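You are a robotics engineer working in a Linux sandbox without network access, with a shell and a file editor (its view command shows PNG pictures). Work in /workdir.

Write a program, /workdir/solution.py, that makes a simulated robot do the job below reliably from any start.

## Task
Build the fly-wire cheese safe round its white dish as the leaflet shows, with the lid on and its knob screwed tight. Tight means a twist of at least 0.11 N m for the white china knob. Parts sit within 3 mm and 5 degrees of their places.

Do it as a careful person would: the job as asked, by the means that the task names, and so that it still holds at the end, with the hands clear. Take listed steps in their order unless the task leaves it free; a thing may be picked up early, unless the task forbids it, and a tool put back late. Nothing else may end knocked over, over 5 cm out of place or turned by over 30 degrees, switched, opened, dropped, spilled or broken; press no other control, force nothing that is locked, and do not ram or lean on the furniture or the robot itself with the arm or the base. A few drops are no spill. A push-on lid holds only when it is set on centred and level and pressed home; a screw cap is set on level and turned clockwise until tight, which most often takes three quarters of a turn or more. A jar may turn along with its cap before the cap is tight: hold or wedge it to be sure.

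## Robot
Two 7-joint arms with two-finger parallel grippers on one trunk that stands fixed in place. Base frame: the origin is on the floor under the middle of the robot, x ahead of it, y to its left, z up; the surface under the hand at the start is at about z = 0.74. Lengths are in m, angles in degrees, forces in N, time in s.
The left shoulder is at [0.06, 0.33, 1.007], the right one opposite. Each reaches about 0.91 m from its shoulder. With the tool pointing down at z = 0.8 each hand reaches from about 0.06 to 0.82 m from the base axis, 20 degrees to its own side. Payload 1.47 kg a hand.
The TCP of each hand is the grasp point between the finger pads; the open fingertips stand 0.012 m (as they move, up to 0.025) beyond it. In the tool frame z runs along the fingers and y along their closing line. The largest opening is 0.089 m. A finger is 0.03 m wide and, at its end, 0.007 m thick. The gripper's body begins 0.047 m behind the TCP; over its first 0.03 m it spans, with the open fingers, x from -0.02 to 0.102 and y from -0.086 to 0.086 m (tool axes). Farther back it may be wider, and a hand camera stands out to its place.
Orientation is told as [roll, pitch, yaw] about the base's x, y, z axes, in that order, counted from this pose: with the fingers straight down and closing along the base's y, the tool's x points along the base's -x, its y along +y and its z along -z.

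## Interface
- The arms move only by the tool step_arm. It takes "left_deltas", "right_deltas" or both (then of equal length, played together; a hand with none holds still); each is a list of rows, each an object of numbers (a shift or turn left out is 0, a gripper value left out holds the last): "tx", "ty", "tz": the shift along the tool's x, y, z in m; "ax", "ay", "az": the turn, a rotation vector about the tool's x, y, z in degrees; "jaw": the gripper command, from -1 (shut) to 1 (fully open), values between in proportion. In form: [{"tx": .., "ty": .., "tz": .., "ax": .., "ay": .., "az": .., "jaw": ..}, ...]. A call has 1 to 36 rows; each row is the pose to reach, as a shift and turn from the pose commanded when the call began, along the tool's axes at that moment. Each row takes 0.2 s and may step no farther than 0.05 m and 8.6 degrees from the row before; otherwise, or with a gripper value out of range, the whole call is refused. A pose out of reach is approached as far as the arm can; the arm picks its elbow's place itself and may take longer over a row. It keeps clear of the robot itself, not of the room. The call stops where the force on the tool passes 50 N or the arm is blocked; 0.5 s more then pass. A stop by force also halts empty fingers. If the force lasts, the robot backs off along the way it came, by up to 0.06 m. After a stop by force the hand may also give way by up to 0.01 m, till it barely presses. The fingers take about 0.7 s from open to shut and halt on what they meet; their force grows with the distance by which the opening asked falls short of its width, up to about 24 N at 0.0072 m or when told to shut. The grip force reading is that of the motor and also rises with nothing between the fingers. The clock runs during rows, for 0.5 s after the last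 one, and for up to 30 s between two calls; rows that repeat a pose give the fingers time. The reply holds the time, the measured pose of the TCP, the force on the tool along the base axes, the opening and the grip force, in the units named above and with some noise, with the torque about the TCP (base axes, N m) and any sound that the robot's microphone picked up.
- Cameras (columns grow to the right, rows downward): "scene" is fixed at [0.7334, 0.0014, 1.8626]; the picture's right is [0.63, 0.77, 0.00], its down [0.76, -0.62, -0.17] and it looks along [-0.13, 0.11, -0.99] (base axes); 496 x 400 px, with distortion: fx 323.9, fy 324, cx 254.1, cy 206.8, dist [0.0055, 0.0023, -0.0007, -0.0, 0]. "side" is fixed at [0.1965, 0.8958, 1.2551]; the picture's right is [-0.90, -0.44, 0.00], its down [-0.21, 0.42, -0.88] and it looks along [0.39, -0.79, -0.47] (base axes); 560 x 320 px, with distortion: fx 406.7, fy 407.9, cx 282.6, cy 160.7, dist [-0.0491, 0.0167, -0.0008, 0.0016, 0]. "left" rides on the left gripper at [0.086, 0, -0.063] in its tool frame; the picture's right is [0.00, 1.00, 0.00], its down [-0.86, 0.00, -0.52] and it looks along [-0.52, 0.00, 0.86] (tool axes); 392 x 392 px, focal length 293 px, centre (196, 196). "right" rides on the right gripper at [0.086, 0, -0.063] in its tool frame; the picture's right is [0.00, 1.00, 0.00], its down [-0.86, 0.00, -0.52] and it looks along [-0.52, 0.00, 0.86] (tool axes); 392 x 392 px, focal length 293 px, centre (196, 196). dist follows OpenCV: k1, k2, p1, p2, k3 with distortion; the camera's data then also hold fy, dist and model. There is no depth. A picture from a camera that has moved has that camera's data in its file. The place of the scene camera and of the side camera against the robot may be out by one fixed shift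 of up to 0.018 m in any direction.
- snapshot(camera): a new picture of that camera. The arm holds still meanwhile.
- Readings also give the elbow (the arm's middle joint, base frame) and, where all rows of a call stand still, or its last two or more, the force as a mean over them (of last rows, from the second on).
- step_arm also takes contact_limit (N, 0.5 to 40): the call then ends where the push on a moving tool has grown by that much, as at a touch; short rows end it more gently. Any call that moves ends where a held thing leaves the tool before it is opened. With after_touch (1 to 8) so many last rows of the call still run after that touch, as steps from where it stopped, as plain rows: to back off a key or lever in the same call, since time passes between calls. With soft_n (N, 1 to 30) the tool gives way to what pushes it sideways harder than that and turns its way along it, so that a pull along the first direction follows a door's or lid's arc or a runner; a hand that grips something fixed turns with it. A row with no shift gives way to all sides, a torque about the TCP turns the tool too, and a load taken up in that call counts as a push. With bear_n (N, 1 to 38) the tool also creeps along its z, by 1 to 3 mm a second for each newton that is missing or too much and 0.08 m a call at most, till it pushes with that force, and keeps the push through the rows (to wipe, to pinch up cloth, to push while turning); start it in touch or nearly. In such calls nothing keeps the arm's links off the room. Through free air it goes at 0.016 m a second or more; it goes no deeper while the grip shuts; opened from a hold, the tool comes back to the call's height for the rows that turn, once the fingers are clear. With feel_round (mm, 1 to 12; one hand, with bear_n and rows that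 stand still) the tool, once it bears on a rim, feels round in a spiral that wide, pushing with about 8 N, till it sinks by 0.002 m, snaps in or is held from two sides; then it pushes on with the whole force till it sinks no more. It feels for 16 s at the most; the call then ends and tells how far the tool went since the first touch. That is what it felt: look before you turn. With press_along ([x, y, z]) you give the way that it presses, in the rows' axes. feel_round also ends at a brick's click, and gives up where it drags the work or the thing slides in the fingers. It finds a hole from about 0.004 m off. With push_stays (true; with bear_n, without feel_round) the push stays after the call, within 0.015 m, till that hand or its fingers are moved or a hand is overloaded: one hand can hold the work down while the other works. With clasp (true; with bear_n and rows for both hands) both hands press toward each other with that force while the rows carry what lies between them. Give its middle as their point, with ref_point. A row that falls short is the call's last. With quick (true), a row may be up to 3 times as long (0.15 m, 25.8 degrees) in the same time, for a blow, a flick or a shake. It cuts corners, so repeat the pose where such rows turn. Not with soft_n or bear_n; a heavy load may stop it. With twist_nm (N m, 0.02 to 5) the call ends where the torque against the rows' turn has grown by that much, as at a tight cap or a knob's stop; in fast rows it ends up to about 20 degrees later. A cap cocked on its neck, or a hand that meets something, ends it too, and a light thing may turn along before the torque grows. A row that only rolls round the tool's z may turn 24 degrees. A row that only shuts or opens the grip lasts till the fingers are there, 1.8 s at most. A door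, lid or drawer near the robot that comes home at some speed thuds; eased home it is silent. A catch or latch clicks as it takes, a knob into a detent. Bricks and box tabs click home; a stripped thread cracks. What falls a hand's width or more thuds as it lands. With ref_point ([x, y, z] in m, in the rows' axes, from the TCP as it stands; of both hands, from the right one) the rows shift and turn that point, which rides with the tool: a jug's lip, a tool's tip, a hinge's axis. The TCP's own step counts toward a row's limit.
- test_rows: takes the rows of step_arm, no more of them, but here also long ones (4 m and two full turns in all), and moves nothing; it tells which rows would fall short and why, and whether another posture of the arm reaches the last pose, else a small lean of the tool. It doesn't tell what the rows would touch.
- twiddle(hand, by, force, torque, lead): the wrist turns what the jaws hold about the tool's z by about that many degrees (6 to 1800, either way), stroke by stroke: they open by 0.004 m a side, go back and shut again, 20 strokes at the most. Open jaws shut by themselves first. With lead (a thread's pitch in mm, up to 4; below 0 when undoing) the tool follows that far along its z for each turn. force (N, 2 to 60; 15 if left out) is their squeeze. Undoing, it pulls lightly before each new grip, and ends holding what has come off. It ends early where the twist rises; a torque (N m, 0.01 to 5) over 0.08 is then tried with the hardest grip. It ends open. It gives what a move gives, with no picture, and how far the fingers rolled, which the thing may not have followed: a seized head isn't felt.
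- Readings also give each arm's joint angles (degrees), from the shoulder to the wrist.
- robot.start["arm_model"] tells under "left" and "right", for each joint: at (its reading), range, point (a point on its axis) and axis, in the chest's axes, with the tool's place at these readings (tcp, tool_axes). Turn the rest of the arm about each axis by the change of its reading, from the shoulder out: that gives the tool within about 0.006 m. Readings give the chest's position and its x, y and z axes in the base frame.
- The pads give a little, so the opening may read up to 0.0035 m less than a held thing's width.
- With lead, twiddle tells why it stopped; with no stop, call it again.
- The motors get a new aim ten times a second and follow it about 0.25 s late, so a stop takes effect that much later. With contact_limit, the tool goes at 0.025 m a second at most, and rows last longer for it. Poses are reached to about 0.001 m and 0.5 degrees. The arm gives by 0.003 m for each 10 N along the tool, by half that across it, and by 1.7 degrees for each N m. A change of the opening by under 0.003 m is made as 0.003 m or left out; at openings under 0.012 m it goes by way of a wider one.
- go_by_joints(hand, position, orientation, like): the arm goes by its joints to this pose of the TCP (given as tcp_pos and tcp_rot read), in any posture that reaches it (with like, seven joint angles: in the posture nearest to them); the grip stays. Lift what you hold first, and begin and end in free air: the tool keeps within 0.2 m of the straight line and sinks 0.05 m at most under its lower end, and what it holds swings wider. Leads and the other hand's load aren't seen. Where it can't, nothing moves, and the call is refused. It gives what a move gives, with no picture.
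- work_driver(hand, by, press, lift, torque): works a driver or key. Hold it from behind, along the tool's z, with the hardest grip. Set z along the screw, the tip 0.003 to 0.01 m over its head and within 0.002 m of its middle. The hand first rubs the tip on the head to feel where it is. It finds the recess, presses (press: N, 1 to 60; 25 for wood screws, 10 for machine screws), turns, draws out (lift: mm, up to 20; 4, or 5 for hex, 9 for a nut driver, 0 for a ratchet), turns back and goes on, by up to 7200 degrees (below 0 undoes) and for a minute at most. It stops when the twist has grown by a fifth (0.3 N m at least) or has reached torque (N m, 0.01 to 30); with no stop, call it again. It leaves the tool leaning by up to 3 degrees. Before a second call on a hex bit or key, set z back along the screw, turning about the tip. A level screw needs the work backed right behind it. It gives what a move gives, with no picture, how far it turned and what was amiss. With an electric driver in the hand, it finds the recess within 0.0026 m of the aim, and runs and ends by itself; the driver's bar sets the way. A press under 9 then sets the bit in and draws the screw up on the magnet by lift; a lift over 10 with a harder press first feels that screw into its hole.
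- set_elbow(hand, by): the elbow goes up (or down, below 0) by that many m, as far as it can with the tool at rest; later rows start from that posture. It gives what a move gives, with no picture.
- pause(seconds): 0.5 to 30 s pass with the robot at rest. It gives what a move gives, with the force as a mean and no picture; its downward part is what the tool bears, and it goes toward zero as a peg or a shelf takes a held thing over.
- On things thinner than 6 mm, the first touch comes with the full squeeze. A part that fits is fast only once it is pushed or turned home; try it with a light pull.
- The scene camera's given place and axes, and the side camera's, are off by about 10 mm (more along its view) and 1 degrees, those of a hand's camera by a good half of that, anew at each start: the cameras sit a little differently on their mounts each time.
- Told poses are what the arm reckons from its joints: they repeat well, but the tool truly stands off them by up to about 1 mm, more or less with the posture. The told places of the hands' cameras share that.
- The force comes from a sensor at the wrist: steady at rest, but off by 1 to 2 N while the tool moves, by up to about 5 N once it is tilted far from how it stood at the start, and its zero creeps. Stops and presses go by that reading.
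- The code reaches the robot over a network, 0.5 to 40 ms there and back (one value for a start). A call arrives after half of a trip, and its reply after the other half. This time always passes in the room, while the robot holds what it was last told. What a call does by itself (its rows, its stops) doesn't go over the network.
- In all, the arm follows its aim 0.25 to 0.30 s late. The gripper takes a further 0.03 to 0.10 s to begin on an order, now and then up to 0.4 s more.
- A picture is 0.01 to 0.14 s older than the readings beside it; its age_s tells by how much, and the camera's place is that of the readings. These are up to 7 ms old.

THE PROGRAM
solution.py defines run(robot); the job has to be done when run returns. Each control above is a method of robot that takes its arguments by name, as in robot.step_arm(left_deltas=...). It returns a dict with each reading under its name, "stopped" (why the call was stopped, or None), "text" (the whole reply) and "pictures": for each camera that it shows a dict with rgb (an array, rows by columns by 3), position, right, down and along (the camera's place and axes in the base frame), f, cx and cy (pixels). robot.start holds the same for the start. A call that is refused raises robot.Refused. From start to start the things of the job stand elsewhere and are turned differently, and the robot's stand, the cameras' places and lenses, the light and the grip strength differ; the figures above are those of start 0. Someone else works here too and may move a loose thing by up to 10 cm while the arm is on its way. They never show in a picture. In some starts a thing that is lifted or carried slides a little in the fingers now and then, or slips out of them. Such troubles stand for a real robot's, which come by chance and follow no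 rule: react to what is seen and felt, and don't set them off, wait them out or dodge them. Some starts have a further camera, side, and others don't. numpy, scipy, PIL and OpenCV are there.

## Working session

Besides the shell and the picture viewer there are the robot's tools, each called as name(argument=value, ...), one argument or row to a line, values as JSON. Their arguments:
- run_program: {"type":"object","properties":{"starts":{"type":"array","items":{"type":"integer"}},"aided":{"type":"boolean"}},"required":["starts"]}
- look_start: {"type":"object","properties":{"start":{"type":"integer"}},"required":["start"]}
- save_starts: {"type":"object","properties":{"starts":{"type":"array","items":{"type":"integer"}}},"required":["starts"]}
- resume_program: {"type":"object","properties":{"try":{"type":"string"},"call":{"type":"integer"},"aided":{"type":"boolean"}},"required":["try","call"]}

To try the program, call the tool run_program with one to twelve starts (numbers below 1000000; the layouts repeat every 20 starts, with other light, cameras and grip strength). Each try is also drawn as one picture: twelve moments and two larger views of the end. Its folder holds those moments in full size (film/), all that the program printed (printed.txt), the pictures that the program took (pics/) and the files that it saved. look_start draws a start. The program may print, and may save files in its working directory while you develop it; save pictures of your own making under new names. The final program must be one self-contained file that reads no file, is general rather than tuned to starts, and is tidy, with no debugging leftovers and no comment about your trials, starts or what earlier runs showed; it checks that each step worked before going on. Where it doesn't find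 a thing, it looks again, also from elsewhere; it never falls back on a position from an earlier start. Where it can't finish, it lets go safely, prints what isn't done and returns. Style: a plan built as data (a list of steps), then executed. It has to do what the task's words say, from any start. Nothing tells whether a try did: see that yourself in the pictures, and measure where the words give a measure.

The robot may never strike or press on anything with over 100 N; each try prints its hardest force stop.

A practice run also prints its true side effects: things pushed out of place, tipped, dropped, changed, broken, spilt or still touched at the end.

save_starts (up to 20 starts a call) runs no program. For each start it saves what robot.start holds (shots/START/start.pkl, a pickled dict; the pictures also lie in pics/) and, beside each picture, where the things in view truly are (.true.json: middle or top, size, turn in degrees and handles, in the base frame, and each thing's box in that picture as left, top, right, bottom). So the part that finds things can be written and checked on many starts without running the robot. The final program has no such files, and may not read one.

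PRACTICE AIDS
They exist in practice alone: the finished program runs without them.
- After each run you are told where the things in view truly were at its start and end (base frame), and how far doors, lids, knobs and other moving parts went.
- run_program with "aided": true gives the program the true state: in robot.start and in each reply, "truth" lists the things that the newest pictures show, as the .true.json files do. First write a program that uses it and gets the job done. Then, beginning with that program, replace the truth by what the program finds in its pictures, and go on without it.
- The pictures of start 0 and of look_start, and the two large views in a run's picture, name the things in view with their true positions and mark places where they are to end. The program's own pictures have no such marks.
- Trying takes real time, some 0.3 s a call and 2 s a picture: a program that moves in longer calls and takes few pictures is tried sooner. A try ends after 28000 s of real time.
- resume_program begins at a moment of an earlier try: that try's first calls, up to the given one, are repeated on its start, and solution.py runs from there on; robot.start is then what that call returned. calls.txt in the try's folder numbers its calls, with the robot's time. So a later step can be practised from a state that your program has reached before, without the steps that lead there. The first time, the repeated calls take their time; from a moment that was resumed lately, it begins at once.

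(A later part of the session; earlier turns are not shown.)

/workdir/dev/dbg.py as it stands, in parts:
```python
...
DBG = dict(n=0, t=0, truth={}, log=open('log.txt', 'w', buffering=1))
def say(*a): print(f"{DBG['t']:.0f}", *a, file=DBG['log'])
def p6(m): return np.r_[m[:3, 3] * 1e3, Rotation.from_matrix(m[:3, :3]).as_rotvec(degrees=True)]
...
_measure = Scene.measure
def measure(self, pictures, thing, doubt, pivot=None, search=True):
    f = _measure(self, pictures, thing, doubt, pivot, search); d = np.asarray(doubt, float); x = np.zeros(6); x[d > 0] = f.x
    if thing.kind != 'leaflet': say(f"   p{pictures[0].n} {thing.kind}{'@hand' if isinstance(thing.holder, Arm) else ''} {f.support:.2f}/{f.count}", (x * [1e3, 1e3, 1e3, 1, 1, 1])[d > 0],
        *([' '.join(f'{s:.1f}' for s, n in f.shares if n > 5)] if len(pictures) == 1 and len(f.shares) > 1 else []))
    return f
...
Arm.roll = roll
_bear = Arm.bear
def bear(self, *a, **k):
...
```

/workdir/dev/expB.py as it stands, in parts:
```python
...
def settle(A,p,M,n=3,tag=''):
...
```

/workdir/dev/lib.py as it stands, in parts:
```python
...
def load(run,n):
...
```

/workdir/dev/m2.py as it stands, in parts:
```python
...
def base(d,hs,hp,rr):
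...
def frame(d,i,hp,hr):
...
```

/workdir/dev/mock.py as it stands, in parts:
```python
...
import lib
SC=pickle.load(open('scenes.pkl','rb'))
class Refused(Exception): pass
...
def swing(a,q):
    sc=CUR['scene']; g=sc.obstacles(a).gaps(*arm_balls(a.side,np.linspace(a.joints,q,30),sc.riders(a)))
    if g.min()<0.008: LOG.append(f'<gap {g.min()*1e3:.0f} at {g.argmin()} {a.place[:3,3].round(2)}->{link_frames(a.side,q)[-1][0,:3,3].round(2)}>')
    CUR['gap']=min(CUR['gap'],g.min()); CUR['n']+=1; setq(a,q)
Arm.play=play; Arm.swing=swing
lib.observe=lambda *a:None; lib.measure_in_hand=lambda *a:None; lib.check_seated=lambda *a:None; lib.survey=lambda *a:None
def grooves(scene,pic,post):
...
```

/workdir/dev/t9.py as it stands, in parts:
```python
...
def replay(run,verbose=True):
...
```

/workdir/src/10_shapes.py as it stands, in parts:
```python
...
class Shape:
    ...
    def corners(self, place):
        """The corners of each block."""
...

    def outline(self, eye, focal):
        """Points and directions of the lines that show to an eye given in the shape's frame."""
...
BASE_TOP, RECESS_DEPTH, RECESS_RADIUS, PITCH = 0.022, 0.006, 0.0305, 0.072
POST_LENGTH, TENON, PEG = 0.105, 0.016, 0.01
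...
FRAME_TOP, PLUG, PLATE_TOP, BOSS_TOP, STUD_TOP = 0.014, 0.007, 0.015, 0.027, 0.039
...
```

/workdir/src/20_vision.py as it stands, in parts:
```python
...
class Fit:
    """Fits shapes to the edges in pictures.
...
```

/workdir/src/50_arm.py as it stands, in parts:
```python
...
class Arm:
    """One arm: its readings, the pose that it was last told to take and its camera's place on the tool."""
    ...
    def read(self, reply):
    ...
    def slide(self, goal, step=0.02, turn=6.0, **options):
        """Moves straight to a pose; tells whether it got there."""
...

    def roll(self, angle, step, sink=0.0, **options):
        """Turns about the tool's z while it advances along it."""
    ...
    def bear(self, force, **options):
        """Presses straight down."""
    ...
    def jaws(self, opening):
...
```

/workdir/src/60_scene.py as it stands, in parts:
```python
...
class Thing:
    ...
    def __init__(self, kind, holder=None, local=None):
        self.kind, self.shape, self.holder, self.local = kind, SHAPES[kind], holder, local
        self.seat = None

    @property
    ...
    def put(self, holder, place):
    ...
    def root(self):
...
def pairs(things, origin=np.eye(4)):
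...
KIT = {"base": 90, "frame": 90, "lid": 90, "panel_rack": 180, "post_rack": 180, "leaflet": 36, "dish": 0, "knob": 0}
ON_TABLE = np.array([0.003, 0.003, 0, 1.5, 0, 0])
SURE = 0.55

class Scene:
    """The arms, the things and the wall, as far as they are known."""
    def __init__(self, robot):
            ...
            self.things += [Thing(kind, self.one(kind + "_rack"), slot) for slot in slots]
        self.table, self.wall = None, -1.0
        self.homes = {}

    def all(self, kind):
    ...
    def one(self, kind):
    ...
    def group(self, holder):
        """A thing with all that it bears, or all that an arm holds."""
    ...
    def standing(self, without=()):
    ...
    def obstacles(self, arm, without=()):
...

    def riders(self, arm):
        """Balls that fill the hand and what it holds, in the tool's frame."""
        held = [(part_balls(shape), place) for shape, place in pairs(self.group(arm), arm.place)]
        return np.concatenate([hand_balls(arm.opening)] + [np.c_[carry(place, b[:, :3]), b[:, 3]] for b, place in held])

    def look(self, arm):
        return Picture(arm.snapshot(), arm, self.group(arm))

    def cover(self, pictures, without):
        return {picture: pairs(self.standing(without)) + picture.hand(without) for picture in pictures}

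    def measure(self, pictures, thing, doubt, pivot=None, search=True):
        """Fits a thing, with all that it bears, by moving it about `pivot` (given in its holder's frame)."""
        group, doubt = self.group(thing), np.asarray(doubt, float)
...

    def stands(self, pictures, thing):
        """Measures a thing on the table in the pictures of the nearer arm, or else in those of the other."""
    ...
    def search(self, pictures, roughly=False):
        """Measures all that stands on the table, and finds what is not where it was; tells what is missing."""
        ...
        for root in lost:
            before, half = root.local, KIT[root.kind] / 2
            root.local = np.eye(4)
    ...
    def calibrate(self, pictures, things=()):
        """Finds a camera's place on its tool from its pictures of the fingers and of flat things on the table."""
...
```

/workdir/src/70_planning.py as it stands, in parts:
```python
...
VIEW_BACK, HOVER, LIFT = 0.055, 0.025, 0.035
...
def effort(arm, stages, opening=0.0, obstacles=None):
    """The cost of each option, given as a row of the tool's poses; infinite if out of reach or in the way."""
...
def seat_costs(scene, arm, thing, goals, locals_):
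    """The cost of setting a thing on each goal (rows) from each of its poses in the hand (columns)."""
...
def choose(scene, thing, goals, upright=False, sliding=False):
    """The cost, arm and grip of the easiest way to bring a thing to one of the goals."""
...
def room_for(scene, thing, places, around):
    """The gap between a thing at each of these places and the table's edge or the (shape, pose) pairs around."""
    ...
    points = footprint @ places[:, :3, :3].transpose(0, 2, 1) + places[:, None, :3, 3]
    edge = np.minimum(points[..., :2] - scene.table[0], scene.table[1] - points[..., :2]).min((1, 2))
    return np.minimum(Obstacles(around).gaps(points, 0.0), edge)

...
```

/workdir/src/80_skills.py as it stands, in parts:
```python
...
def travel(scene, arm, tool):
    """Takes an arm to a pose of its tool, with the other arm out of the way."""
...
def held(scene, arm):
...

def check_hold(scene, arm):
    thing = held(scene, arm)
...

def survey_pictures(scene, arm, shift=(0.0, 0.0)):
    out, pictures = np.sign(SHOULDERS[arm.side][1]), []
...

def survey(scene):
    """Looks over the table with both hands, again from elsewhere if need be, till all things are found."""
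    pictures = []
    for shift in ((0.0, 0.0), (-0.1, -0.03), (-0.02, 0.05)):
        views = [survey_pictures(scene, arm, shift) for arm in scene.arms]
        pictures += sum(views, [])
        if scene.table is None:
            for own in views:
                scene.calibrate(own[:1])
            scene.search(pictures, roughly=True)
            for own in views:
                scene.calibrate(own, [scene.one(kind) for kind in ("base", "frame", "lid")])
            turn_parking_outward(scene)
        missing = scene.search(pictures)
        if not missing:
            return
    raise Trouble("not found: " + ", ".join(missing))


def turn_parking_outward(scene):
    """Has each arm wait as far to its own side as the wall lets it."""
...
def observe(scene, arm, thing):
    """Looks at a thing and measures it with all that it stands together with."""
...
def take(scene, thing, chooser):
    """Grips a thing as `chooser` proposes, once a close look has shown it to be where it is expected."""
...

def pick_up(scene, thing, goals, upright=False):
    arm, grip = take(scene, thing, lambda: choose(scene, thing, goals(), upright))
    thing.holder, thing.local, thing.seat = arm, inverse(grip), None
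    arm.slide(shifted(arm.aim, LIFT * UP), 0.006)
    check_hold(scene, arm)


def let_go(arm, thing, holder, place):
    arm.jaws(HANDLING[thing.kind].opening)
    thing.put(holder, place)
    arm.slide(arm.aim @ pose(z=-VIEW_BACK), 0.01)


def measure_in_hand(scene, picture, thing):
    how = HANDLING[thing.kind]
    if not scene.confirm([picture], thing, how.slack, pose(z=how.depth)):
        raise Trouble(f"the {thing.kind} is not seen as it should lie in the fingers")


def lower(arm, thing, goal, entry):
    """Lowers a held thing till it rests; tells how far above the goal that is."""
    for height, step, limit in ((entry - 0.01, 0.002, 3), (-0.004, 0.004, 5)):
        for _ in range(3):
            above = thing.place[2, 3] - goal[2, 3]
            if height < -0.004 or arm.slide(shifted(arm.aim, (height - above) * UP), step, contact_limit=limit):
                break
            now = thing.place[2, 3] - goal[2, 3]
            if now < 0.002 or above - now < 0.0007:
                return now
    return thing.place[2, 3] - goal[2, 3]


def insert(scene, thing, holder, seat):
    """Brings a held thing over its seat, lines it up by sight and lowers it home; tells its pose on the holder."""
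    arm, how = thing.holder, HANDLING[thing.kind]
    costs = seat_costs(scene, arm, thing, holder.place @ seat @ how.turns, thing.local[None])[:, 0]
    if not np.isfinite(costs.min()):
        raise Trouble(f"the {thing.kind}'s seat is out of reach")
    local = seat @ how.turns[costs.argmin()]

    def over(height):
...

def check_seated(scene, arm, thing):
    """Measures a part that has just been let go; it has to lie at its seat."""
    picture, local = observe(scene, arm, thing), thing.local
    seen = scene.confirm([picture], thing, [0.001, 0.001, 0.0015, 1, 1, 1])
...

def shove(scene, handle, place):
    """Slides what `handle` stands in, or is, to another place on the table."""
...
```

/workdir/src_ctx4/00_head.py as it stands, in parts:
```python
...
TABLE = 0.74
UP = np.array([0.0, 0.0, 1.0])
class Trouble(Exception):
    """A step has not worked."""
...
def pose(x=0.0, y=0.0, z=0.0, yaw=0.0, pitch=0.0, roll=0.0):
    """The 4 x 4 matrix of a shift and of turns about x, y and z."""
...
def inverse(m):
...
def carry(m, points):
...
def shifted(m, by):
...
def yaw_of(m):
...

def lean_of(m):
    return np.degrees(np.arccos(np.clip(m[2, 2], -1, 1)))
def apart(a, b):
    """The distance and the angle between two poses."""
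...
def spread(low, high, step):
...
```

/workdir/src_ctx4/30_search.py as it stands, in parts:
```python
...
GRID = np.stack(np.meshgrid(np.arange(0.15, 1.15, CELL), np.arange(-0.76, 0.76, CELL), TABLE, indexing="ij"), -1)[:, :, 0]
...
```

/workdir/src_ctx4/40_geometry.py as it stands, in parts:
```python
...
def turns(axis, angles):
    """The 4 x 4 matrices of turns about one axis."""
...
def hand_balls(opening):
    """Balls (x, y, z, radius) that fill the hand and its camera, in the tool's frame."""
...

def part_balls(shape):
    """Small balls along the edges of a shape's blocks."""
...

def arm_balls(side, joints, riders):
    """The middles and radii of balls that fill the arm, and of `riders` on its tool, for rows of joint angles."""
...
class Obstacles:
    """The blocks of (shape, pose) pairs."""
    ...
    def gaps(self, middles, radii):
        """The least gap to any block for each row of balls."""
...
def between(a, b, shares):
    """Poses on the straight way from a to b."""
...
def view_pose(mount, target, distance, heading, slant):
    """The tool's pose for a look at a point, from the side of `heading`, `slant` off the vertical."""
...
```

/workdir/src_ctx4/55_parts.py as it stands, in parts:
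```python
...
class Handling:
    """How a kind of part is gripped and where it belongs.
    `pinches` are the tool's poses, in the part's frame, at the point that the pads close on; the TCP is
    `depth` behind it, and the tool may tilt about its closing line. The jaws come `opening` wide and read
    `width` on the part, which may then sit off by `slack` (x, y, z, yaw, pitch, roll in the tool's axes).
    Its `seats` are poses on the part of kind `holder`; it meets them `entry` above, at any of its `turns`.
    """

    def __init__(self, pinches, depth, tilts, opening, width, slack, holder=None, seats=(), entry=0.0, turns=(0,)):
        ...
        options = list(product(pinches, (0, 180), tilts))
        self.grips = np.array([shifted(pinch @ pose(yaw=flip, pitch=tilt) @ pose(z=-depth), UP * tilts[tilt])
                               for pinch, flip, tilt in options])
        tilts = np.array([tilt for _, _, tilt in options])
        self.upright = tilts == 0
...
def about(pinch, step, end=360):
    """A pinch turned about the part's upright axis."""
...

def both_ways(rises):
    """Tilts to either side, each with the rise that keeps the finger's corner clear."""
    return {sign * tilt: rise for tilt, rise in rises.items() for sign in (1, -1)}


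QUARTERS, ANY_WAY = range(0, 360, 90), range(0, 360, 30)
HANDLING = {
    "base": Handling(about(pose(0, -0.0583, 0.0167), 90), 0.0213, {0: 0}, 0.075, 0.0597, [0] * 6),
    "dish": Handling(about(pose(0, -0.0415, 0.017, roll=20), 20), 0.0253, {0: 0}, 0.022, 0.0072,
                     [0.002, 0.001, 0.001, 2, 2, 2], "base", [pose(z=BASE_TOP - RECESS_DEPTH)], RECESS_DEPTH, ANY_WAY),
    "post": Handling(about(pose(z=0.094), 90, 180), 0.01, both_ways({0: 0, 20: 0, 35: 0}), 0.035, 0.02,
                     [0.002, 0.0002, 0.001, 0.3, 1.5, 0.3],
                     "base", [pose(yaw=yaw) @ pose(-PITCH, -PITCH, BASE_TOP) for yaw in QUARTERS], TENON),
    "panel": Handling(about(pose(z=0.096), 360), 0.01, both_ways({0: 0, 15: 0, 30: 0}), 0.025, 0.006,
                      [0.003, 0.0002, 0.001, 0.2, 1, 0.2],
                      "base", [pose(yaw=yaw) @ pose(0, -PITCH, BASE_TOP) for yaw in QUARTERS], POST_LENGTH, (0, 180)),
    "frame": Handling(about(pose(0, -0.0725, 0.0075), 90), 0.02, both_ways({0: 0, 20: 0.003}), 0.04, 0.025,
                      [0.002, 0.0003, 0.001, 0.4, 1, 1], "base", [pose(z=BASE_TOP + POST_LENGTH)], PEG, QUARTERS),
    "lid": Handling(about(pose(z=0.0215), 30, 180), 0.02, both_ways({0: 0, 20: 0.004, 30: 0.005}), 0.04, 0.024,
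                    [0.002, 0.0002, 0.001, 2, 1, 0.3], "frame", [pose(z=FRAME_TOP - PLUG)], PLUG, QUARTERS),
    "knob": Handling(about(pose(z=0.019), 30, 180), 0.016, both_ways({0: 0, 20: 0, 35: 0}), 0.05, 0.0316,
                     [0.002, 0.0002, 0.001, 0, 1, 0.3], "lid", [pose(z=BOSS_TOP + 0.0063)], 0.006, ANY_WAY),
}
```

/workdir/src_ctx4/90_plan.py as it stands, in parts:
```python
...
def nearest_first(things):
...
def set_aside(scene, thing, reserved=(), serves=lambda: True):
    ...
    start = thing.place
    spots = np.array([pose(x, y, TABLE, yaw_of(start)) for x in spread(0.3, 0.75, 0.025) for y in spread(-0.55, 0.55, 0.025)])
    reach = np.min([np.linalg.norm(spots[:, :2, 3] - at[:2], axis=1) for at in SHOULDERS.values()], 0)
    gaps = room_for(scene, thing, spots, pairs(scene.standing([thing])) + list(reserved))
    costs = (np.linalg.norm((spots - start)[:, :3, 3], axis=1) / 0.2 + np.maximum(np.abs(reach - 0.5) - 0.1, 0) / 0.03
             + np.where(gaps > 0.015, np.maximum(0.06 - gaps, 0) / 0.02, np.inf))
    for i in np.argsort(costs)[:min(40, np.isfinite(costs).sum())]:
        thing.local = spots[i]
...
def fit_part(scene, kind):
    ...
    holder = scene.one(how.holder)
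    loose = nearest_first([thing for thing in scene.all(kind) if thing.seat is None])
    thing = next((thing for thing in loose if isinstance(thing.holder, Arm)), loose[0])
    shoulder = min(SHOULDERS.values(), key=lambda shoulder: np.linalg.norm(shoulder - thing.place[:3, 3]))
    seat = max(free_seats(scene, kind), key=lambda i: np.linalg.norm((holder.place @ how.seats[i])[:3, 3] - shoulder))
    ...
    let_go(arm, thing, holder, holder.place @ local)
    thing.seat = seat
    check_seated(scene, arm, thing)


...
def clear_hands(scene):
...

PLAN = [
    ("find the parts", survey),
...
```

```bash
cd /workdir && cat > dev/ed.py <<'EOF'
def sub(f,a,b):
    f='/workdir/'+f; s=open(f).read(); assert s.count(a)==1,(f,a,s.count(a)); open(f,'w').write(s.replace(a,b))
def cut(f,a,b,new):
    f='/workdir/'+f; s=open(f).read(); i=s.index(a); j=s.index(b,i) if b else len(s); open(f,'w').write(s[:i]+new+s[j:])
EOF
cd dev && python3 - <<'EOF'
from ed import *
f='src/55_parts.py'
sub(f,'''    Its `seats` are poses on the part of kind `holder`; it meets them `entry` above, at any of its `turns`.
''','''    Its `seats` are poses on the part of kind `holder`, at any of its `turns`; it meets them `entry` above.
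''')
sub(f,'''        self.grips = np.array([shifted(pinch @ pose(yaw=flip, pitch=tilt) @ pose(z=-depth), UP * tilts[tilt])
                               for pinch, flip, tilt in options])
''','''        self.grips = np.array([pinch @ pose(yaw=flip) @ pose(*tilts[tilt], pitch=tilt) @ pose(z=-depth)
                               for pinch, flip, tilt in options])
''')
sub(f,'''`depth` behind it, and the tool may tilt about its closing line. The jaws come `opening` wide and read
    `width` on the part, which may then sit off by `slack` (x, y, z, yaw, pitch, roll in the tool's axes).''',
'''`depth` behind it. The tool may take `tilts` about its closing line, each with a shift of that point.
    The jaws come `opening` wide and read `width` on the part, which may then sit off by `slack`.''')
cut(f,'def both_ways',None,'''def both_ways(rises):
    """Tilts to either side, each with the rise that keeps the finger's corner clear."""
    return {sign * tilt: (0, 0, -rise) for tilt, rise in rises.items() for sign in (1, -1)}


QUARTERS, ANY_WAY, STRAIGHT = range(0, 360, 90), range(0, 360, 30), {0: (0, 0, 0)}
HANDLING = {
    "base": Handling(about(pose(0, -0.0583, 0.0167), 90), 0.0213, STRAIGHT, 0.075, 0.0597, [0] * 6),
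    "dish": Handling(about(pose(0, -0.0415, 0.017, roll=20), 20), 0.0253, STRAIGHT, 0.022, 0.0072,
                     [0.002, 0.001, 0.003, 2, 2, 3], "base", [pose(z=BASE_TOP - RECESS_DEPTH)], RECESS_DEPTH, ANY_WAY),
    "post": Handling(about(pose(z=0.094), 90, 180), 0.01, both_ways({0: 0, 20: 0, 35: 0}), 0.035, 0.02,
                     [0.001, 0.0002, 0.003, 0.3, 2, 0.3],
                     "base", [pose(yaw=yaw) @ pose(-PITCH, -PITCH, BASE_TOP) for yaw in QUARTERS], TENON),
    "panel": Handling(about(pose(z=0.096), 360), 0.01, {0: (0.008, 0, 0), -15: (0.02, 0, 0), -30: (0.032, 0, 0)},
                      0.025, 0.006, [0.0015, 0.0002, 0.003, 0.2, 2, 0.2],
                      "base", [pose(yaw=yaw) @ pose(0, -PITCH, BASE_TOP) for yaw in QUARTERS], POST_LENGTH, (0, 180)),
    "frame": Handling(about(pose(0, -0.0725, 0.0075), 90), 0.02, both_ways({0: 0, 20: 0.003}), 0.04, 0.025,
                      [0.001, 0.0003, 0.003, 0.4, 2, 1], "base", [pose(z=BASE_TOP + POST_LENGTH)], PEG, QUARTERS),
    "lid": Handling(about(pose(z=0.0215), 30, 180), 0.02, both_ways({0: 0, 20: 0.004, 30: 0.005}), 0.04, 0.024,
                    [0.001, 0.0002, 0.003, 2, 2, 0.5], "frame", [pose(z=FRAME_TOP - PLUG)], PLUG, QUARTERS),
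    "knob": Handling(about(pose(z=0.019), 30, 180), 0.016, both_ways({0: 0, 20: 0, 35: 0}), 0.05, 0.0316,
                     [0.001, 0.0002, 0.003, 0, 2, 0.3], "lid", [pose(z=BOSS_TOP + 0.0063)], 0.005, ANY_WAY),
}
''')

f='src/60_scene.py'
sub(f,'''        self.seat = None
''','''        self.seat, self.origin = None, None
''')
cut(f,'    def riders(','    def look(','''    def riders(self, arm):
        """Balls that fill the hand and what it holds, even if that slides down a little, in the tool's frame."""
        balls = [hand_balls(arm.opening)]
        for (shape, place), sag in product(pairs(self.group(arm), arm.place), (0, 0.01)):
            points = carry(place @ pose(z=-sag), shape.skeleton())
            balls.append(np.c_[points, np.zeros(len(points))])
        return np.concatenate(balls)

''')
cut(f,'    def measure(','    def stands(','''    def measure(self, pictures, thing, doubt, pivot=None, search=True, by=None):
        """Fits a thing by moving it about `pivot` (in its holder's frame); it is judged `by` all that it bears."""
        judged, doubt = by or self.group(thing), np.asarray(doubt, float)
        pivot, rest = (thing.local, np.eye(4)) if pivot is None else (pivot, inverse(pivot) @ thing.local)

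        def layout(x):
            move = np.zeros(6)
            move[doubt > 0] = x
            thing.local = pivot @ pose(*move) @ rest
            return [(picture, picture.camera, *pair) for pair in pairs(judged) for picture in pictures]

        fit = Fit(layout, doubt[doubt > 0], self.cover(pictures, judged), search)
        layout(fit.x)
        return fit

    def confirm(self, pictures, thing, doubt, pivot=None, by=None, widths=(0, 1, 3)):
        """Measures a thing, near its pose and then more widely; if it is not there, it keeps its pose."""
        start, best, found = thing.local, SURE, None
        for width in widths:
            if best < 0.95:
                fit = self.measure(pictures, thing, max(width, 1) * np.asarray(doubt), pivot, width > 0, by)
                if fit.support > best + 0.015 * width and fit.count > 12:
                    best, found = fit.support, thing.local
                thing.local = start
        thing.local = start if found is None else found
        return found is not None

''')
cut('src/40_geometry.py','def part_balls(','def arm_balls(','')
sub('src/10_shapes.py','''    def outline(self''','''    def skeleton(self):
        """Points along the edges of the blocks."""
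        grids = [np.array(list(product(*[spread(-h, h, 0.012) for h in half]))) for _, half in self.blocks]
        return np.concatenate([middle + grid[np.isclose(np.abs(grid), half).sum(1) >= 2]
                               for (middle, half), grid in zip(self.blocks, grids)])

    def outline(self''')
sub('src/50_arm.py','''    def roll(self''','''    def settle(self, goal):
        """Moves to a pose and makes up for what the arm falls short of it."""
        self.slide(goal)
        for _ in range(2):
            self.slide(goal @ inverse(self.place) @ self.aim)

    def roll(self''')

f='src/80_skills.py'
cut(f,'def survey(scene)','def turn_parking','''def survey(scene):
    """Looks over the table with both hands, again from elsewhere if need be, till all things are found."""
    for shift in ((0.0, 0.0), (-0.1, -0.03), (-0.02, 0.05)):
        views = [survey_pictures(scene, arm, shift) for arm in scene.arms]
        if not scene.calibrated:
            for pictures in views:
                scene.calibrate(pictures)
            scene.search(sum(views, []), roughly=True)
            for pictures in views:
                scene.calibrate(pictures, [scene.one(kind) for kind in ("base", "frame", "lid")])
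            scene.calibrated = True
            turn_parking_outward(scene)
        missing = scene.search(sum(views, []))
        if not missing:
            return
    raise Trouble("not found: " + ", ".join(missing))


''')
sub('src/60_scene.py','''        self.table, self.wall = None, -1.0
        self.homes = {}''','''        self.table, self.wall, self.homes, self.calibrated = None, -1.0, {}, False''')
cut(f,'def pick_up(','def shove(','''def pick_up(scene, thing, goals, upright=False):
    arm, grip = take(scene, thing, lambda: choose(scene, thing, goals(), upright))
    miss = inverse(arm.place) @ thing.place @ grip
    thing.origin = thing.holder, thing.local
    thing.holder, thing.local = arm, pose(miss[0, 3], 0, miss[2, 3], pitch=pitch_of(miss)) @ inverse(grip)
    measure_in_hand(scene, scene.look(arm), thing, lifted=False)
    arm.slide(shifted(arm.aim, LIFT * UP), 0.006)
    check_hold(scene, arm)


def let_go(arm, thing, holder, place):
    arm.jaws(HANDLING[thing.kind].opening)
    thing.put(holder, place)
    arm.slide(arm.aim @ pose(z=-VIEW_BACK), 0.01)


def measure_in_hand(scene, picture, thing, lifted=True):
    """Measures how a part lies in the fingers; tells whether it was seen.

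    One picture tells little of depth. So the part's place along the pads is measured while it still stands
    at its known height, and after that only how far it has slid down and swung.
    """
    how = HANDLING[thing.kind]
    free = (0, 1, 1, 1, 1, 1) if lifted else (1, 1, 0, 1, 0, 1)
    return scene.confirm([picture], thing, how.slack * free, pose(z=how.depth, pitch=pitch_of(-thing.local)))


def line_up(scene, thing, holder, local):
    """Measures, in one picture, a held part and the things that it meets first on the way into its seat."""
    arm, goal = thing.holder, (holder.place @ local)[:3, 3]
    check_hold(scene, arm)
    picture = observe(scene, arm, holder)
    if not measure_in_hand(scene, picture, thing):
        raise Trouble(f"the {thing.kind} is not seen as it should lie in the fingers")
    guides = [holder]
    if thing.kind in ("panel", "frame"):
        guides = [post for post in scene.all("post") if np.linalg.norm((post.place[:3, 3] - goal)[:2]) < 0.11]
    scene.confirm([picture], holder.root, [0.001, 0.001, 0, 0, 0, 0], by=guides, widths=(0, 1))


def lower(arm, thing, goal, entry):
    """Lowers a held thing till it rests; tells how far above the goal that is."""
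    for height, step, limit in ((max(entry - 0.01, -0.008), 0.002, 3), (-0.008, 0.004, 5)):
        for _ in range(3):
            above = thing.place[2, 3] - goal[2, 3]
            if arm.slide(shifted(arm.aim, (height - above) * UP), step, contact_limit=limit):
                break
            now = thing.place[2, 3] - goal[2, 3]
            if now < 0.002 or above - now < 0.0007:
                return now
    return thing.place[2, 3] - goal[2, 3]


def insert(scene, thing, holder, seat):
    """Brings a held thing over its seat, lines it up by sight and lowers it home; tells its pose on the holder."""
    arm, how = thing.holder, HANDLING[thing.kind]
    costs = seat_costs(scene, arm, thing, holder.place @ seat @ how.turns, thing.local[None])[:, 0]
    if not np.isfinite(costs.min()):
        put_back(scene, thing)
        raise Trouble(f"the {thing.kind}'s seat is out of reach with this grip")
    local, home = seat @ how.turns[costs.argmin()], min(how.entry / 2, 0.007)

    def over(height):
        return shifted(holder.place @ local, (how.entry + height) * UP) @ inverse(thing.local)

    travel(scene, arm, over(HOVER))
    for _ in range(4):
        line_up(scene, thing, holder, local)
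        arm.slide(over(0.02), 0.01)
        arm.slide(over(0.005), 0.005, contact_limit=5)
        line_up(scene, thing, holder, local)
        arm.settle(over(0.003))
        above = lower(arm, thing, holder.place @ local, how.entry)
        if above > home and thing.kind in ("post", "frame", "knob"):
            arm.bear(8, feel_round=3)
            above = thing.place[2, 3] - (holder.place @ local)[2, 3]
        if above < home:
            return local
        arm.slide(shifted(arm.aim, (how.entry + HOVER - above) * UP), 0.006)
    raise Trouble(f"the {thing.kind} does not go into its seat")


def looks_at(scene, arm, thing):
    """Pictures of a thing: from where the arm is, and then from two other sides."""
    yield scene.look(arm)
    middle, headings = thing.shape.corners(thing.place).mean((0, 1)), np.arange(0, 360, 30)
    views = np.array([view_pose(arm.mount, middle, 0.24, heading, 35) for heading in headings])
    costs = effort(arm, [views], arm.opening, scene.obstacles(arm))
    for _ in range(2):
        if np.isfinite(costs.min()):
            travel(scene, arm, views[costs.argmin()])
            yield scene.look(arm)
            costs[np.cos(np.radians(headings - headings[costs.argmin()])) > 0.6] = np.inf


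def check_seated(scene, arm, thing):
    """Measures a part that has just been let go; it has to lie at its seat."""
    local, found = thing.local, None
    for picture in looks_at(scene, arm, thing):
        if scene.confirm([picture], thing.root, ON_TABLE) and scene.confirm([picture], thing, IN_SEAT):
            found, thing.local = thing.local, local
            if np.less(apart(found, local), (0.003, 4)).all():
                if thing.kind in ("dish", "frame", "lid"):
                    thing.local = pose(*found[:2, 3], local[2, 3], yaw_of(found))
                return
    if found is None:
        lose(thing)
        raise Trouble(f"the {thing.kind} is not in its seat")
    thing.local = found
    raise Trouble(f"the {thing.kind} does not lie as it should")


def set_down(scene, thing, place, holder=None):
    arm, entry = thing.holder, 0.0 if holder is None else 0.02
    travel(scene, arm, shifted(place, (entry + HOVER) * UP) @ inverse(thing.local))
    measure_in_hand(scene, scene.look(arm), thing)
    arm.slide(shifted(place, (entry + 0.015) * UP) @ inverse(thing.local))
    lower(arm, thing, place, entry)
    let_go(arm, thing, holder, place)


def put_back(scene, thing):
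    holder, local = thing.origin
    set_down(scene, thing, local if holder is None else holder.place @ local, holder)


''')
cut(f,'def check_hold(','def survey_pictures','''def lose(thing):
    """Notes that a part has fallen; it is to be looked for on the table."""
    thing.seat = None
    thing.put(None, pose(*thing.place[:2, 3], TABLE, yaw_of(thing.place)))


def check_hold(scene, arm):
    thing = held(scene, arm)
    if thing and arm.opening < HANDLING[thing.kind].width - 0.004:
        lose(thing)
        raise Trouble(f"the {thing.kind} has slipped out of the fingers")


''')
sub('src/60_scene.py','''SURE = 0.55''','''IN_SEAT = np.array([0.001, 0.001, 0.0015, 1, 1, 1])
SURE = 0.55''')
sub('src/60_scene.py','half = root.local, KIT[root.kind] / 2','half = root.local, KIT.get(root.kind, 360) / 2')
sub('src/00_head.py','''def lean_of(m):''','''def pitch_of(m):
    return np.degrees(np.arctan2(m[0, 2], m[2, 2]))


def lean_of(m):''')

f='src/90_plan.py'
cut(f,'    loose = nearest_first([thing for thing in scene.all(kind) if thing.seat','    shoulder =','''    loose = nearest_first([thing for thing in scene.all(kind) if thing.seat is None])
    thing = next((thing for thing in loose if isinstance(thing.holder, Arm) or thing.holder in (None, holder)), loose[0])
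''')
sub(f,'''    thing.seat = seat
    check_seated(scene, arm, thing)
''','''    check_seated(scene, arm, thing)
    thing.seat = seat
''')
cut(f,'PLAN = [',None,'''def let_go_safely(scene):
    for arm in scene.arms:
        if held(scene, arm):
            put_back(scene, held(scene, arm))
    clear_hands(scene)


PLAN = [
    ("find the parts", survey),
    ("bring the panels within reach", bring_panels_near),
    ("set the base within reach", bring_base_near),
    ("put the dish into the recess", fit_part, "dish"),
    *[(f"stand post {number} in the base", fit_part, "post") for number in range(1, 5)],
    ("see that the panels are still within reach", bring_panels_near),
    *[(f"slide panel {number} into the grooves", fit_part, "panel") for number in range(1, 5)],
    ("set the top frame on the pegs", fit_part, "frame"),
    ("put the lid on", fit_part, "lid"),
    ("set the knob on its stud", fit_part, "knob"),
    ("screw the knob tight", screw_knob),
    ("take the hands clear", clear_hands),
]


def carry_out(robot, scene, title, action, *arguments, attempts=4):
    """Does a step; after a trouble it looks over the table and tries again. Tells whether the step is done."""
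    for attempt in range(attempts):
        try:
            if attempt and action is not survey:
                survey(scene)
            action(scene, *arguments)
            return True
        except (Trouble, robot.Refused) as trouble:
            print(f"{title}: {trouble}")
    return False


def run(robot):
    scene = Scene(robot)
    for number, step in enumerate(PLAN):
        if not carry_out(robot, scene, *step):
            carry_out(robot, scene, "let go safely", let_go_safely, attempts=2)
            print("Not done: " + "; ".join(title for title, *_ in PLAN[number:]))
            return
    print("The cheese safe is built and its knob is tight.")
''')
# dev tools
sub('dev/dbg.py','''def measure(self, pictures, thing, doubt, pivot=None, search=True):
    f = _measure(self, pictures, thing, doubt, pivot, search);''','''def measure(self, pictures, thing, doubt, pivot=None, search=True, by=None):
    f = _measure(self, pictures, thing, doubt, pivot, search, by);''')
sub('dev/dbg.py','''else ''} {f.support''','''else '/' + by[0].kind if by else ''} {f.support''')
sub('dev/dbg.py','''_bear = Arm.bear''','''def settle(self, goal):
    held_ = [t for t in DBG['scene'].things if t.holder is self][0]; e = lambda: p6(inverse(goal @ held_.local) @ held_.place)
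    self.slide(goal); out = [e()]
    for _ in range(2):
        self.slide(goal @ inverse(self.place) @ self.aim); out.append(e())
    say('   settle', *out)
Arm.settle = settle
_init = Scene.__init__
def init(self, robot): _init(self, robot); DBG['scene'] = self
Scene.__init__ = init
_bear = Arm.bear''')
sub('dev/mock.py','lib.observe=lambda *a:None; lib.measure_in_hand=lambda *a:None;','Scene.look=lambda *a:None; lib.line_up=lambda *a:None; lib.observe=lambda *a:None; lib.measure_in_hand=lambda *a,**k:None;')
EOF
cat > t11.py <<'EOF'
from lib import *
sc,arm,pic=load('018_start52',6); sc,views=__import__('t9').replay('018_start52')
for own in views: sc.calibrate(own)
sc.search(sum(views,[]),roughly=True); print(sc.table,sc.wall)
SC=pickle.load(open('scenes.pkl','rb')); print(SC[12]['table']); print([ (s,SC[s]['table'][0].round(2),SC[s]['table'][1].round(2)) for s in range(0,20,4)])
EOF
python3 t11.py; (python3 mock.py 0 1 2 3 4 5 6 7 8 9 > m1.txt & python3 mock.py 10 11 12 13 14 15 16 17 18 19 > m2.txt; wait); cat m1.txt m2.txt | sed -E 's/ po[LR]0\.[0-9]//g; s/park[-0-9]+ //; s/ di[LR][0-9.]+//'
```

```text
(array([ 0.39 , -0.628]), array([0.978, 0.436])) -0.6399999999999999
(array([ 0.39 , -0.632]), array([0.986, 0.436]))
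[(0, array([ 0.39, -0.48]), array([0.98, 0.58])), (4, array([ 0.19, -0.64]), array([0.88, 0.39])), (8, array([ 0.39, -0.63]), array([0.99, 0.44])), (12, array([ 0.39, -0.63]), array([0.99, 0.44])), (16, array([ 0.44, -0.58]), array([0.99, 0.49]))]
0 [0,4,0] baL0.0 paL0.6 <gap 6 at 29 [0.61 0.01 1.06]->[0.62 0.   1.  ]> paL0.5 <gap 6 at 29 [0.62 0.27 1.18]->[0.61 0.11 1.  ]> paL0.5 <gap 6 at 29 [0.66 0.28 1.12]->[ 0.53 -0.01  1.  ]> paL0.6/15 <gap 6 at 29 [0.52 0.11 1.18]->[0.52 0.11 1.  ]> frR1.6 liR0.8/20 knR0.5 knL0.0 gap 6 n57 13s
1 [-8,-2,0] baL0.0 poL1.7/20 paR1.0/15 <gap 6 at 29 [0.54 0.11 1.12]->[ 0.65 -0.06  1.  ]> paL0.9/15 <gap 6 at 29 [ 0.56 -0.11  1.12]->[ 0.56 -0.11  1.  ]> paL0.5 <gap 6 at 29 [0.65 0.2  1.12]->[0.59 0.03 1.  ]> paL0.2 <gap 6 at 29 [0.65 0.22 1.12]->[ 0.51 -0.03  1.  ]> frR1.7 liR0.6/20 knR0.5 knL0.0 gap 6 n56 12s
2 paL0.6 <gap 6 at 29 [ 0.6  -0.02  1.06]->[ 0.6  -0.02  1.  ]> paL0.5 <gap 6 at 29 [ 0.54 -0.1   1.06]->[ 0.54 -0.1   1.  ]> paL0.5 <gap 6 at 29 [0.61 0.22 1.  ]->[0.54 0.04 1.  ]> paL0.0 <gap 6 at 29 [0.65 0.22 1.12]->[ 0.46 -0.04  1.  ]> frL1.6 liR0.0 knR1.0 knL0.0 gap 6 n56 11s
3 [-4,2,0] paL0.5 [4,2,15] baL0.0 poL1.7/20 paL0.9 <gap 6 at 29 [ 0.6  -0.02  1.06]->[ 0.61 -0.02  1.  ]> paL0.6 <gap 6 at 29 [ 0.5  -0.08  1.12]->[ 0.54 -0.11  1.  ]> paL0.5 <gap 6 at 29 [0.65 0.2  1.12]->[0.54 0.04 1.  ]> paL0.4/15 <gap 6 at 29 [0.66 0.18 1.12]->[ 0.47 -0.06  1.  ]> frR1.6 liR0.0 knR0.6 knL0.0 gap 6 n58 15s
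4 paR0.5 <gap 6 at 29 [0.44 0.05 1.06]->[ 0.47 -0.21  1.  ]> paL0.6 <gap 6 at 29 [ 0.33 -0.16  1.18]->[ 0.37 -0.24  1.  ]> paL0.5 <gap 6 at 29 [ 0.45 -0.12  1.06]->[ 0.45 -0.12  1.  ]> paL0.0 <gap 6 at 29 [0.57 0.06 1.12]->[ 0.35 -0.13  1.  ]> frR2.2 liR0.0 knR0.5 knL0.0 gap 6 n54 12s
5 [-4,1,22] paL0.5 paL0.5 <gap 6 at 29 [ 0.58 -0.05  1.06]->[ 0.58 -0.05  1.  ]> paL0.5 <gap 6 at 29 [0.6  0.2  1.18]->[ 0.51 -0.11  1.  ]> paL0.5 <gap 6 at 29 [0.52 0.03 1.06]->[0.52 0.03 1.  ]> paL0.4/15 <gap 6 at 29 [0.44 0.33 1.23]->[ 0.43 -0.06  1.  ]> frR1.6 liR0.6/20 knR2.4/20 knR0.5 knL0.0 gap 6 n58 14s
6 poL1.7/20 paL1.1/15 <gap 6 at 29 [0.58 0.17 1.06]->[ 0.64 -0.01  1.  ]> paL0.9/15 <gap 6 at 29 [0.59 0.17 1.12]->[ 0.55 -0.11  1.  ]> paL0.5 <gap 6 at 29 [0.58 0.04 1.06]->[0.58 0.04 1.  ]> paL0.0 <gap 6 at 29 [0.65 0.23 1.12]->[ 0.5  -0.05  1.  ]> frR1.6 liR0.2 knR0.5 knL0.0 gap 6 n53 12s
7 [-6,2,0] baR0.0 poL2.1/20 paR2.5/15 <gap 6 at 29 [0.55 0.12 1.12]->[ 0.69 -0.06  1.  ]> paL1.1/15 <gap 6 at 29 [ 0.6  -0.1   1.06]->[ 0.6 -0.1  1. ]> paL0.5 <gap 6 at 29 [0.6  0.18 1.18]->[0.63 0.04 1.  ]> paL0.2 <gap 6 at 29 [0.64 0.19 1.12]->[ 0.55 -0.04  1.  ]> frR1.6 liR0.6/20 knR0.5 knR0.0 gap 6 n59 11s
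8 [2,0,-15] baL0.0/20 paL1.0/15 <gap 6 at 29 [ 0.59 -0.1   1.06]->[ 0.59 -0.1   1.  ]> paL0.9/15 <gap 6 at 29 [ 0.45 -0.14  1.18]->[ 0.49 -0.19  1.  ]> paL0.9 <gap 6 at 29 [ 0.49 -0.02  1.18]->[ 0.53 -0.05  1.  ]> paL0.4/15 <gap 6 at 29 [ 0.45 -0.1   1.18]->[ 0.45 -0.1   1.  ]> frR1.6 liR0.0 knR3.9/20 knR0.5 knL0.0 gap 6 n63 11s
9 [-4,2,0] paL0.5 [-10,2,0] baR0.0 poR1.0 paL0.9/15 <gap 6 at 29 [ 0.64 -0.04  1.06]->[ 0.64 -0.04  1.  ]> paL0.9/15 <gap 6 at 29 [ 0.54 -0.12  1.12]->[ 0.56 -0.14  1.  ]> paL0.5 <gap 6 at 29 [0.59 0.17 1.18]->[0.57 0.01 1.  ]> paL0.0 <gap 6 at 29 [0.64 0.17 1.12]->[ 0.5  -0.08  1.  ]> frR1.6 liR0.0 knR0.5 knR0.0 gap 6 n58 14s
10 [-2,0,8] paL0.5 poL1.7/20 paL0.9/15 <gap 6 at 29 [ 0.5  -0.09  1.18]->[ 0.54 -0.14  1.  ]> paL0.9/15 <gap 6 at 29 [ 0.62 -0.03  1.06]->[ 0.62 -0.03  1.  ]> paL0.5 <gap 6 at 29 [0.65 0.19 1.12]->[ 0.48 -0.08  1.  ]> paL0.4/15 <gap 6 at 29 [0.68 0.21 1.12]->[0.56 0.01 1.  ]> frR1.7 liR0.0 knR2.6/20 knR0.5 knL0.0 gap 6 n58 14s
11 [-3,3,-22] paL0.5 poL2.2/20 poL1.0 paL3.7/30 <gap 6 at 29 [0.63 0.06 1.18]->[0.7  0.03 1.  ]> paL1.1/15 <gap 6 at 29 [0.44 0.33 1.23]->[ 0.61 -0.08  1.  ]> paL0.8 <gap 6 at 29 [0.65 0.22 1.12]->[0.64 0.07 1.  ]> paL2.0/15 <gap 6 at 29 [0.64 0.2  1.18]->[0.56 0.02 1.  ]> frL1.6 liR0.6/20 knL2.1 knR0.4 gap 6 n58 15s
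12 frR2.9 [-16,2,0] baR0.0 paL0.9/15 <gap 6 at 29 [0.62 0.14 1.06]->[ 0.6 -0.1  1. ]> paL0.9/15 <gap 6 at 29 [ 0.49 -0.17  1.12]->[ 0.5  -0.18  1.  ]> paL0.5 <gap 6 at 29 [ 0.5  -0.01  1.18]->[ 0.54 -0.04  1.  ]> paL0.4/15 <gap 6 at 29 [ 0.46 -0.08  1.18]->[ 0.46 -0.08  1.  ]> frR1.6 liR0.1 knR0.5 knL0.0 gap 6 n62 16s
13 [-4,1,15] paL0.5 [-10,0,15] baL0.0 poL2.2/20 paL0.9/15 <gap 6 at 29 [0.44 0.33 1.23]->[ 0.58 -0.12  1.  ]> paL0.9/15 <gap 6 at 29 [ 0.65 -0.01  1.06]->[ 0.65 -0.01  1.  ]> paL1.0/15 <gap 6 at 29 [ 0.51 -0.04  1.18]->[ 0.51 -0.04  1.  ]> paL0.4/15 <gap 6 at 29 [0.55 0.02 1.12]->[0.55 0.02 1.  ]> frR1.6 liR0.0 knR0.7 knL0.0 gap 6 n59 14s
14 [-3,-1,8] paL0.5 poL1.9/20 paL0.9/15 <gap 6 at 29 [0.64 0.06 1.12]->[0.66 0.05 1.  ]> paL0.8 <gap 6 at 29 [0.62 0.28 1.18]->[ 0.6  -0.04  1.  ]> paL0.5 <gap 6 at 29 [0.7  0.29 1.06]->[0.6 0.1 1. ]> paL0.4/15 <gap 6 at 29 [0.52 0.06 1.18]->[0.52 0.06 1.  ]> frL1.6 liR0.1 knR0.5 knL0.0 gap 6 n55 15s
15 [-2,-1,22] paL0.5 [-12,-2,0] baL0.0 poL1.7/20 paL0.9/15 <gap 6 at 29 [0.66 0.08 1.12]->[0.67 0.07 1.  ]> paL0.9/15 <gap 6 at 29 [0.44 0.33 1.23]->[ 0.6  -0.04  1.  ]> paL0.8 <gap 6 at 29 [0.66 0.29 1.12]->[0.6 0.1 1. ]> paL0.4/15 <gap 6 at 29 [0.44 0.33 1.23]->[ 0.54 -0.01  1.  ]> frL1.6 liR0.0 knR0.8 knL0.0 gap 6 n57 15s
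16 [-2,1,8] paL0.5 poL2.4/20 paR1.0/15 <gap 6 at 29 [0.56 0.08 1.12]->[ 0.67 -0.08  1.  ]> paL1.0/15 <gap 6 at 29 [ 0.56 -0.11  1.12]->[ 0.58 -0.12  1.  ]> paL0.5 <gap 6 at 29 [0.68 0.17 1.06]->[0.61 0.02 1.  ]> paL0.4/15 <gap 6 at 29 [0.68 0.2  1.12]->[ 0.53 -0.03  1.  ]> frR1.6 liR0.6/20 knR0.6 knR0.0 gap 6 n57 15s
17 [-18,0,0] baR0.1 paL0.9/15 <gap 6 at 29 [ 0.52 -0.14  1.12]->[ 0.54 -0.16  1.  ]> paL0.9/15 <gap 6 at 29 [ 0.6  -0.04  1.12]->[ 0.63 -0.06  1.  ]> paL0.5 <gap 6 at 29 [0.64 0.16 1.12]->[ 0.49 -0.1   1.  ]> paL0.7/15 <gap 6 at 29 [ 0.53 -0.02  1.12]->[ 0.53 -0.02  1.  ]> frR1.6 liR0.7/20 knR0.5 knL0.0 gap 6 n57 11s
18 [-4,1,8] paL0.5 [-8,-2,0] baL0.0 poL1.7/20 paL0.9/15 <gap 6 at 29 [ 0.65 -0.01  1.06]->[ 0.65 -0.01  1.  ]> paL0.9/15 <gap 6 at 29 [ 0.55 -0.1   1.12]->[ 0.55 -0.1   1.  ]> paL0.5 <gap 4 at 28 [0.69 0.25 0.89]->[0.58 0.04 1.  ]> paL0.0 <gap 6 at 29 [0.66 0.27 1.12]->[ 0.5  -0.02  1.  ]> frR1.6 liR0.6/20 knR2.4/20 <gap 7 at 29 [ 0.6  -0.44  0.83]->[ 0.58 -0.45  0.83]> knR1.3 knL0.0 gap 4 n59 14s
19 paL0.5 <gap 5 at 28 [0.62 0.28 1.  ]->[0.54 0.05 1.  ]> paL0.5 <gap 6 at 29 [0.44 0.33 1.23]->[ 0.48 -0.02  1.  ]> paL0.5 <gap 6 at 29 [0.48 0.13 1.06]->[0.48 0.13 1.  ]> paL1.1 <gap 6 at 29 [0.4  0.07 1.18]->[0.4  0.07 1.  ]> frL1.6 liL0.0 knR2.4/20 knR0.5 knL0.0 gap 5 n55 12s
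```

```bash
cd /workdir/dev && sed -i 's/if g.min()<0.008: LOG/if g.min()<0.004: LOG/' mock.py && cat > t11.py <<'EOF'
from lib import *
sc,arm,pic=load('018_start52',18); sc.table=(np.array([0.39,-0.628]),np.array([0.978,0.436])); sc.wall=-0.64; turn_parking_outward(sc)
th=sc.one('frame'); base=sc.one('base'); goal=shifted(base.place,(-.16,.02,0)); res=[(base.shape,p) for p in between(base.place,goal,(.5,1))]
for yaw in (yaw_of(th.place),0,15,-15):
    spots=np.array([pose(x,y,TABLE,yaw) for x in spread(0.3,0.75,0.01) for y in spread(-0.6,0.6,0.01)])
    g=room_for(sc,th,spots,pairs(sc.standing([th]))+res); i=np.argsort(-g)[:400:40]
    print(round(yaw),[(*spots[k,:2,3].round(2),int(g[k]*1e3)) for k in i][:5],(g>.015).sum(),(g>.008).sum())
EOF
python3 t11.py | sed 's/np.float64//g'
```

```text
-2 [((0.53), (-0.52), 19), ((0.5), (-0.37), 11), ((0.51), (-0.35), 6), ((0.48), (-0.4), 1), ((0.54), (-0.44), 0)] 7 66
0 [((0.5), (-0.52), 23), ((0.5), (-0.46), 11), ((0.48), (-0.34), 4), ((0.51), (-0.37), 4), ((0.57), (-0.41), 0)] 7 70
15 [((0.51), (-0.49), 15), ((0.54), (-0.52), 3), ((0.54), (-0.37), 0), ((0.59), (0.32), 0), ((0.64), (0.33), 0)] 3 10
-15 [((0.52), (-0.5), 17), ((0.5), (-0.4), 5), ((0.56), (-0.41), 1), ((0.57), (0.31), 0), ((0.6), (-0.35), 0)] 3 22
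```

```bash
cd /workdir/dev && python3 - <<'EOF'
from ed import *
f='src/90_plan.py'
sub(f,'''    spots = np.array([pose(x, y, TABLE, yaw_of(start)) for x in spread(0.3, 0.75, 0.025) for y in spread(-0.55, 0.55, 0.025)])
''','''    spots = np.array([pose(x, y, TABLE, yaw_of(start)) for x, y in GRID[::3, ::3, :2][scene.spots].reshape(-1, 2)])
''')
sub(f,'''    spots = np.array([pose(x, y, TABLE, yaw_of(start)) for x, y in GRID[::3, ::3, :2][scene.spots].reshape(-1, 2)])
''','''    spots = np.array([pose(x, y, TABLE, yaw_of(start)) for x, y in product(*map(spread, *scene.table, (0.012, 0.012)))])
''')
sub(f,'np.where(gaps > 0.015, np.maximum(0.06 - gaps, 0) / 0.02, np.inf))','np.where(gaps > 0.007, np.maximum(0.06 - gaps, 0) / 0.02 + 0.02 / np.maximum(gaps, 0.007), np.inf))')
sub(f,'[:min(40, np.isfinite(costs).sum())]','[:min(120, np.isfinite(costs).sum())]')
sub('src/70_planning.py','''.min((1, 2))
    return np.minimum(Obstacles(around).gaps(points, 0.0), edge)''','''.min((1, 2))
    return np.minimum(Obstacles(around).gaps(points, 0.0), edge + 0.005)''')
EOF
python3 mock.py 12 8 | sed -E 's/ po[LR]0\.[0-9]//g' && ./build.sh dev/dbg.py
```

```text
12 park-30 frR3.0 [-16,2,0] baR0.0 diL1.9 paL0.9/15 paL0.9/15 paL0.5 paL0.4/15 frR1.7 liR0.1 knR0.5 knL0.0 gap 6 n62 16s
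8 park-30 [2,0,-15] baL0.0 diL1.9/20 paL1.0/15 paL0.9/15 paL0.9 paL0.4/15 frR1.6 liR0.0 knR3.9/20 knR0.5 knL0.0 gap 6 n63 11s
1587 solution.py
```

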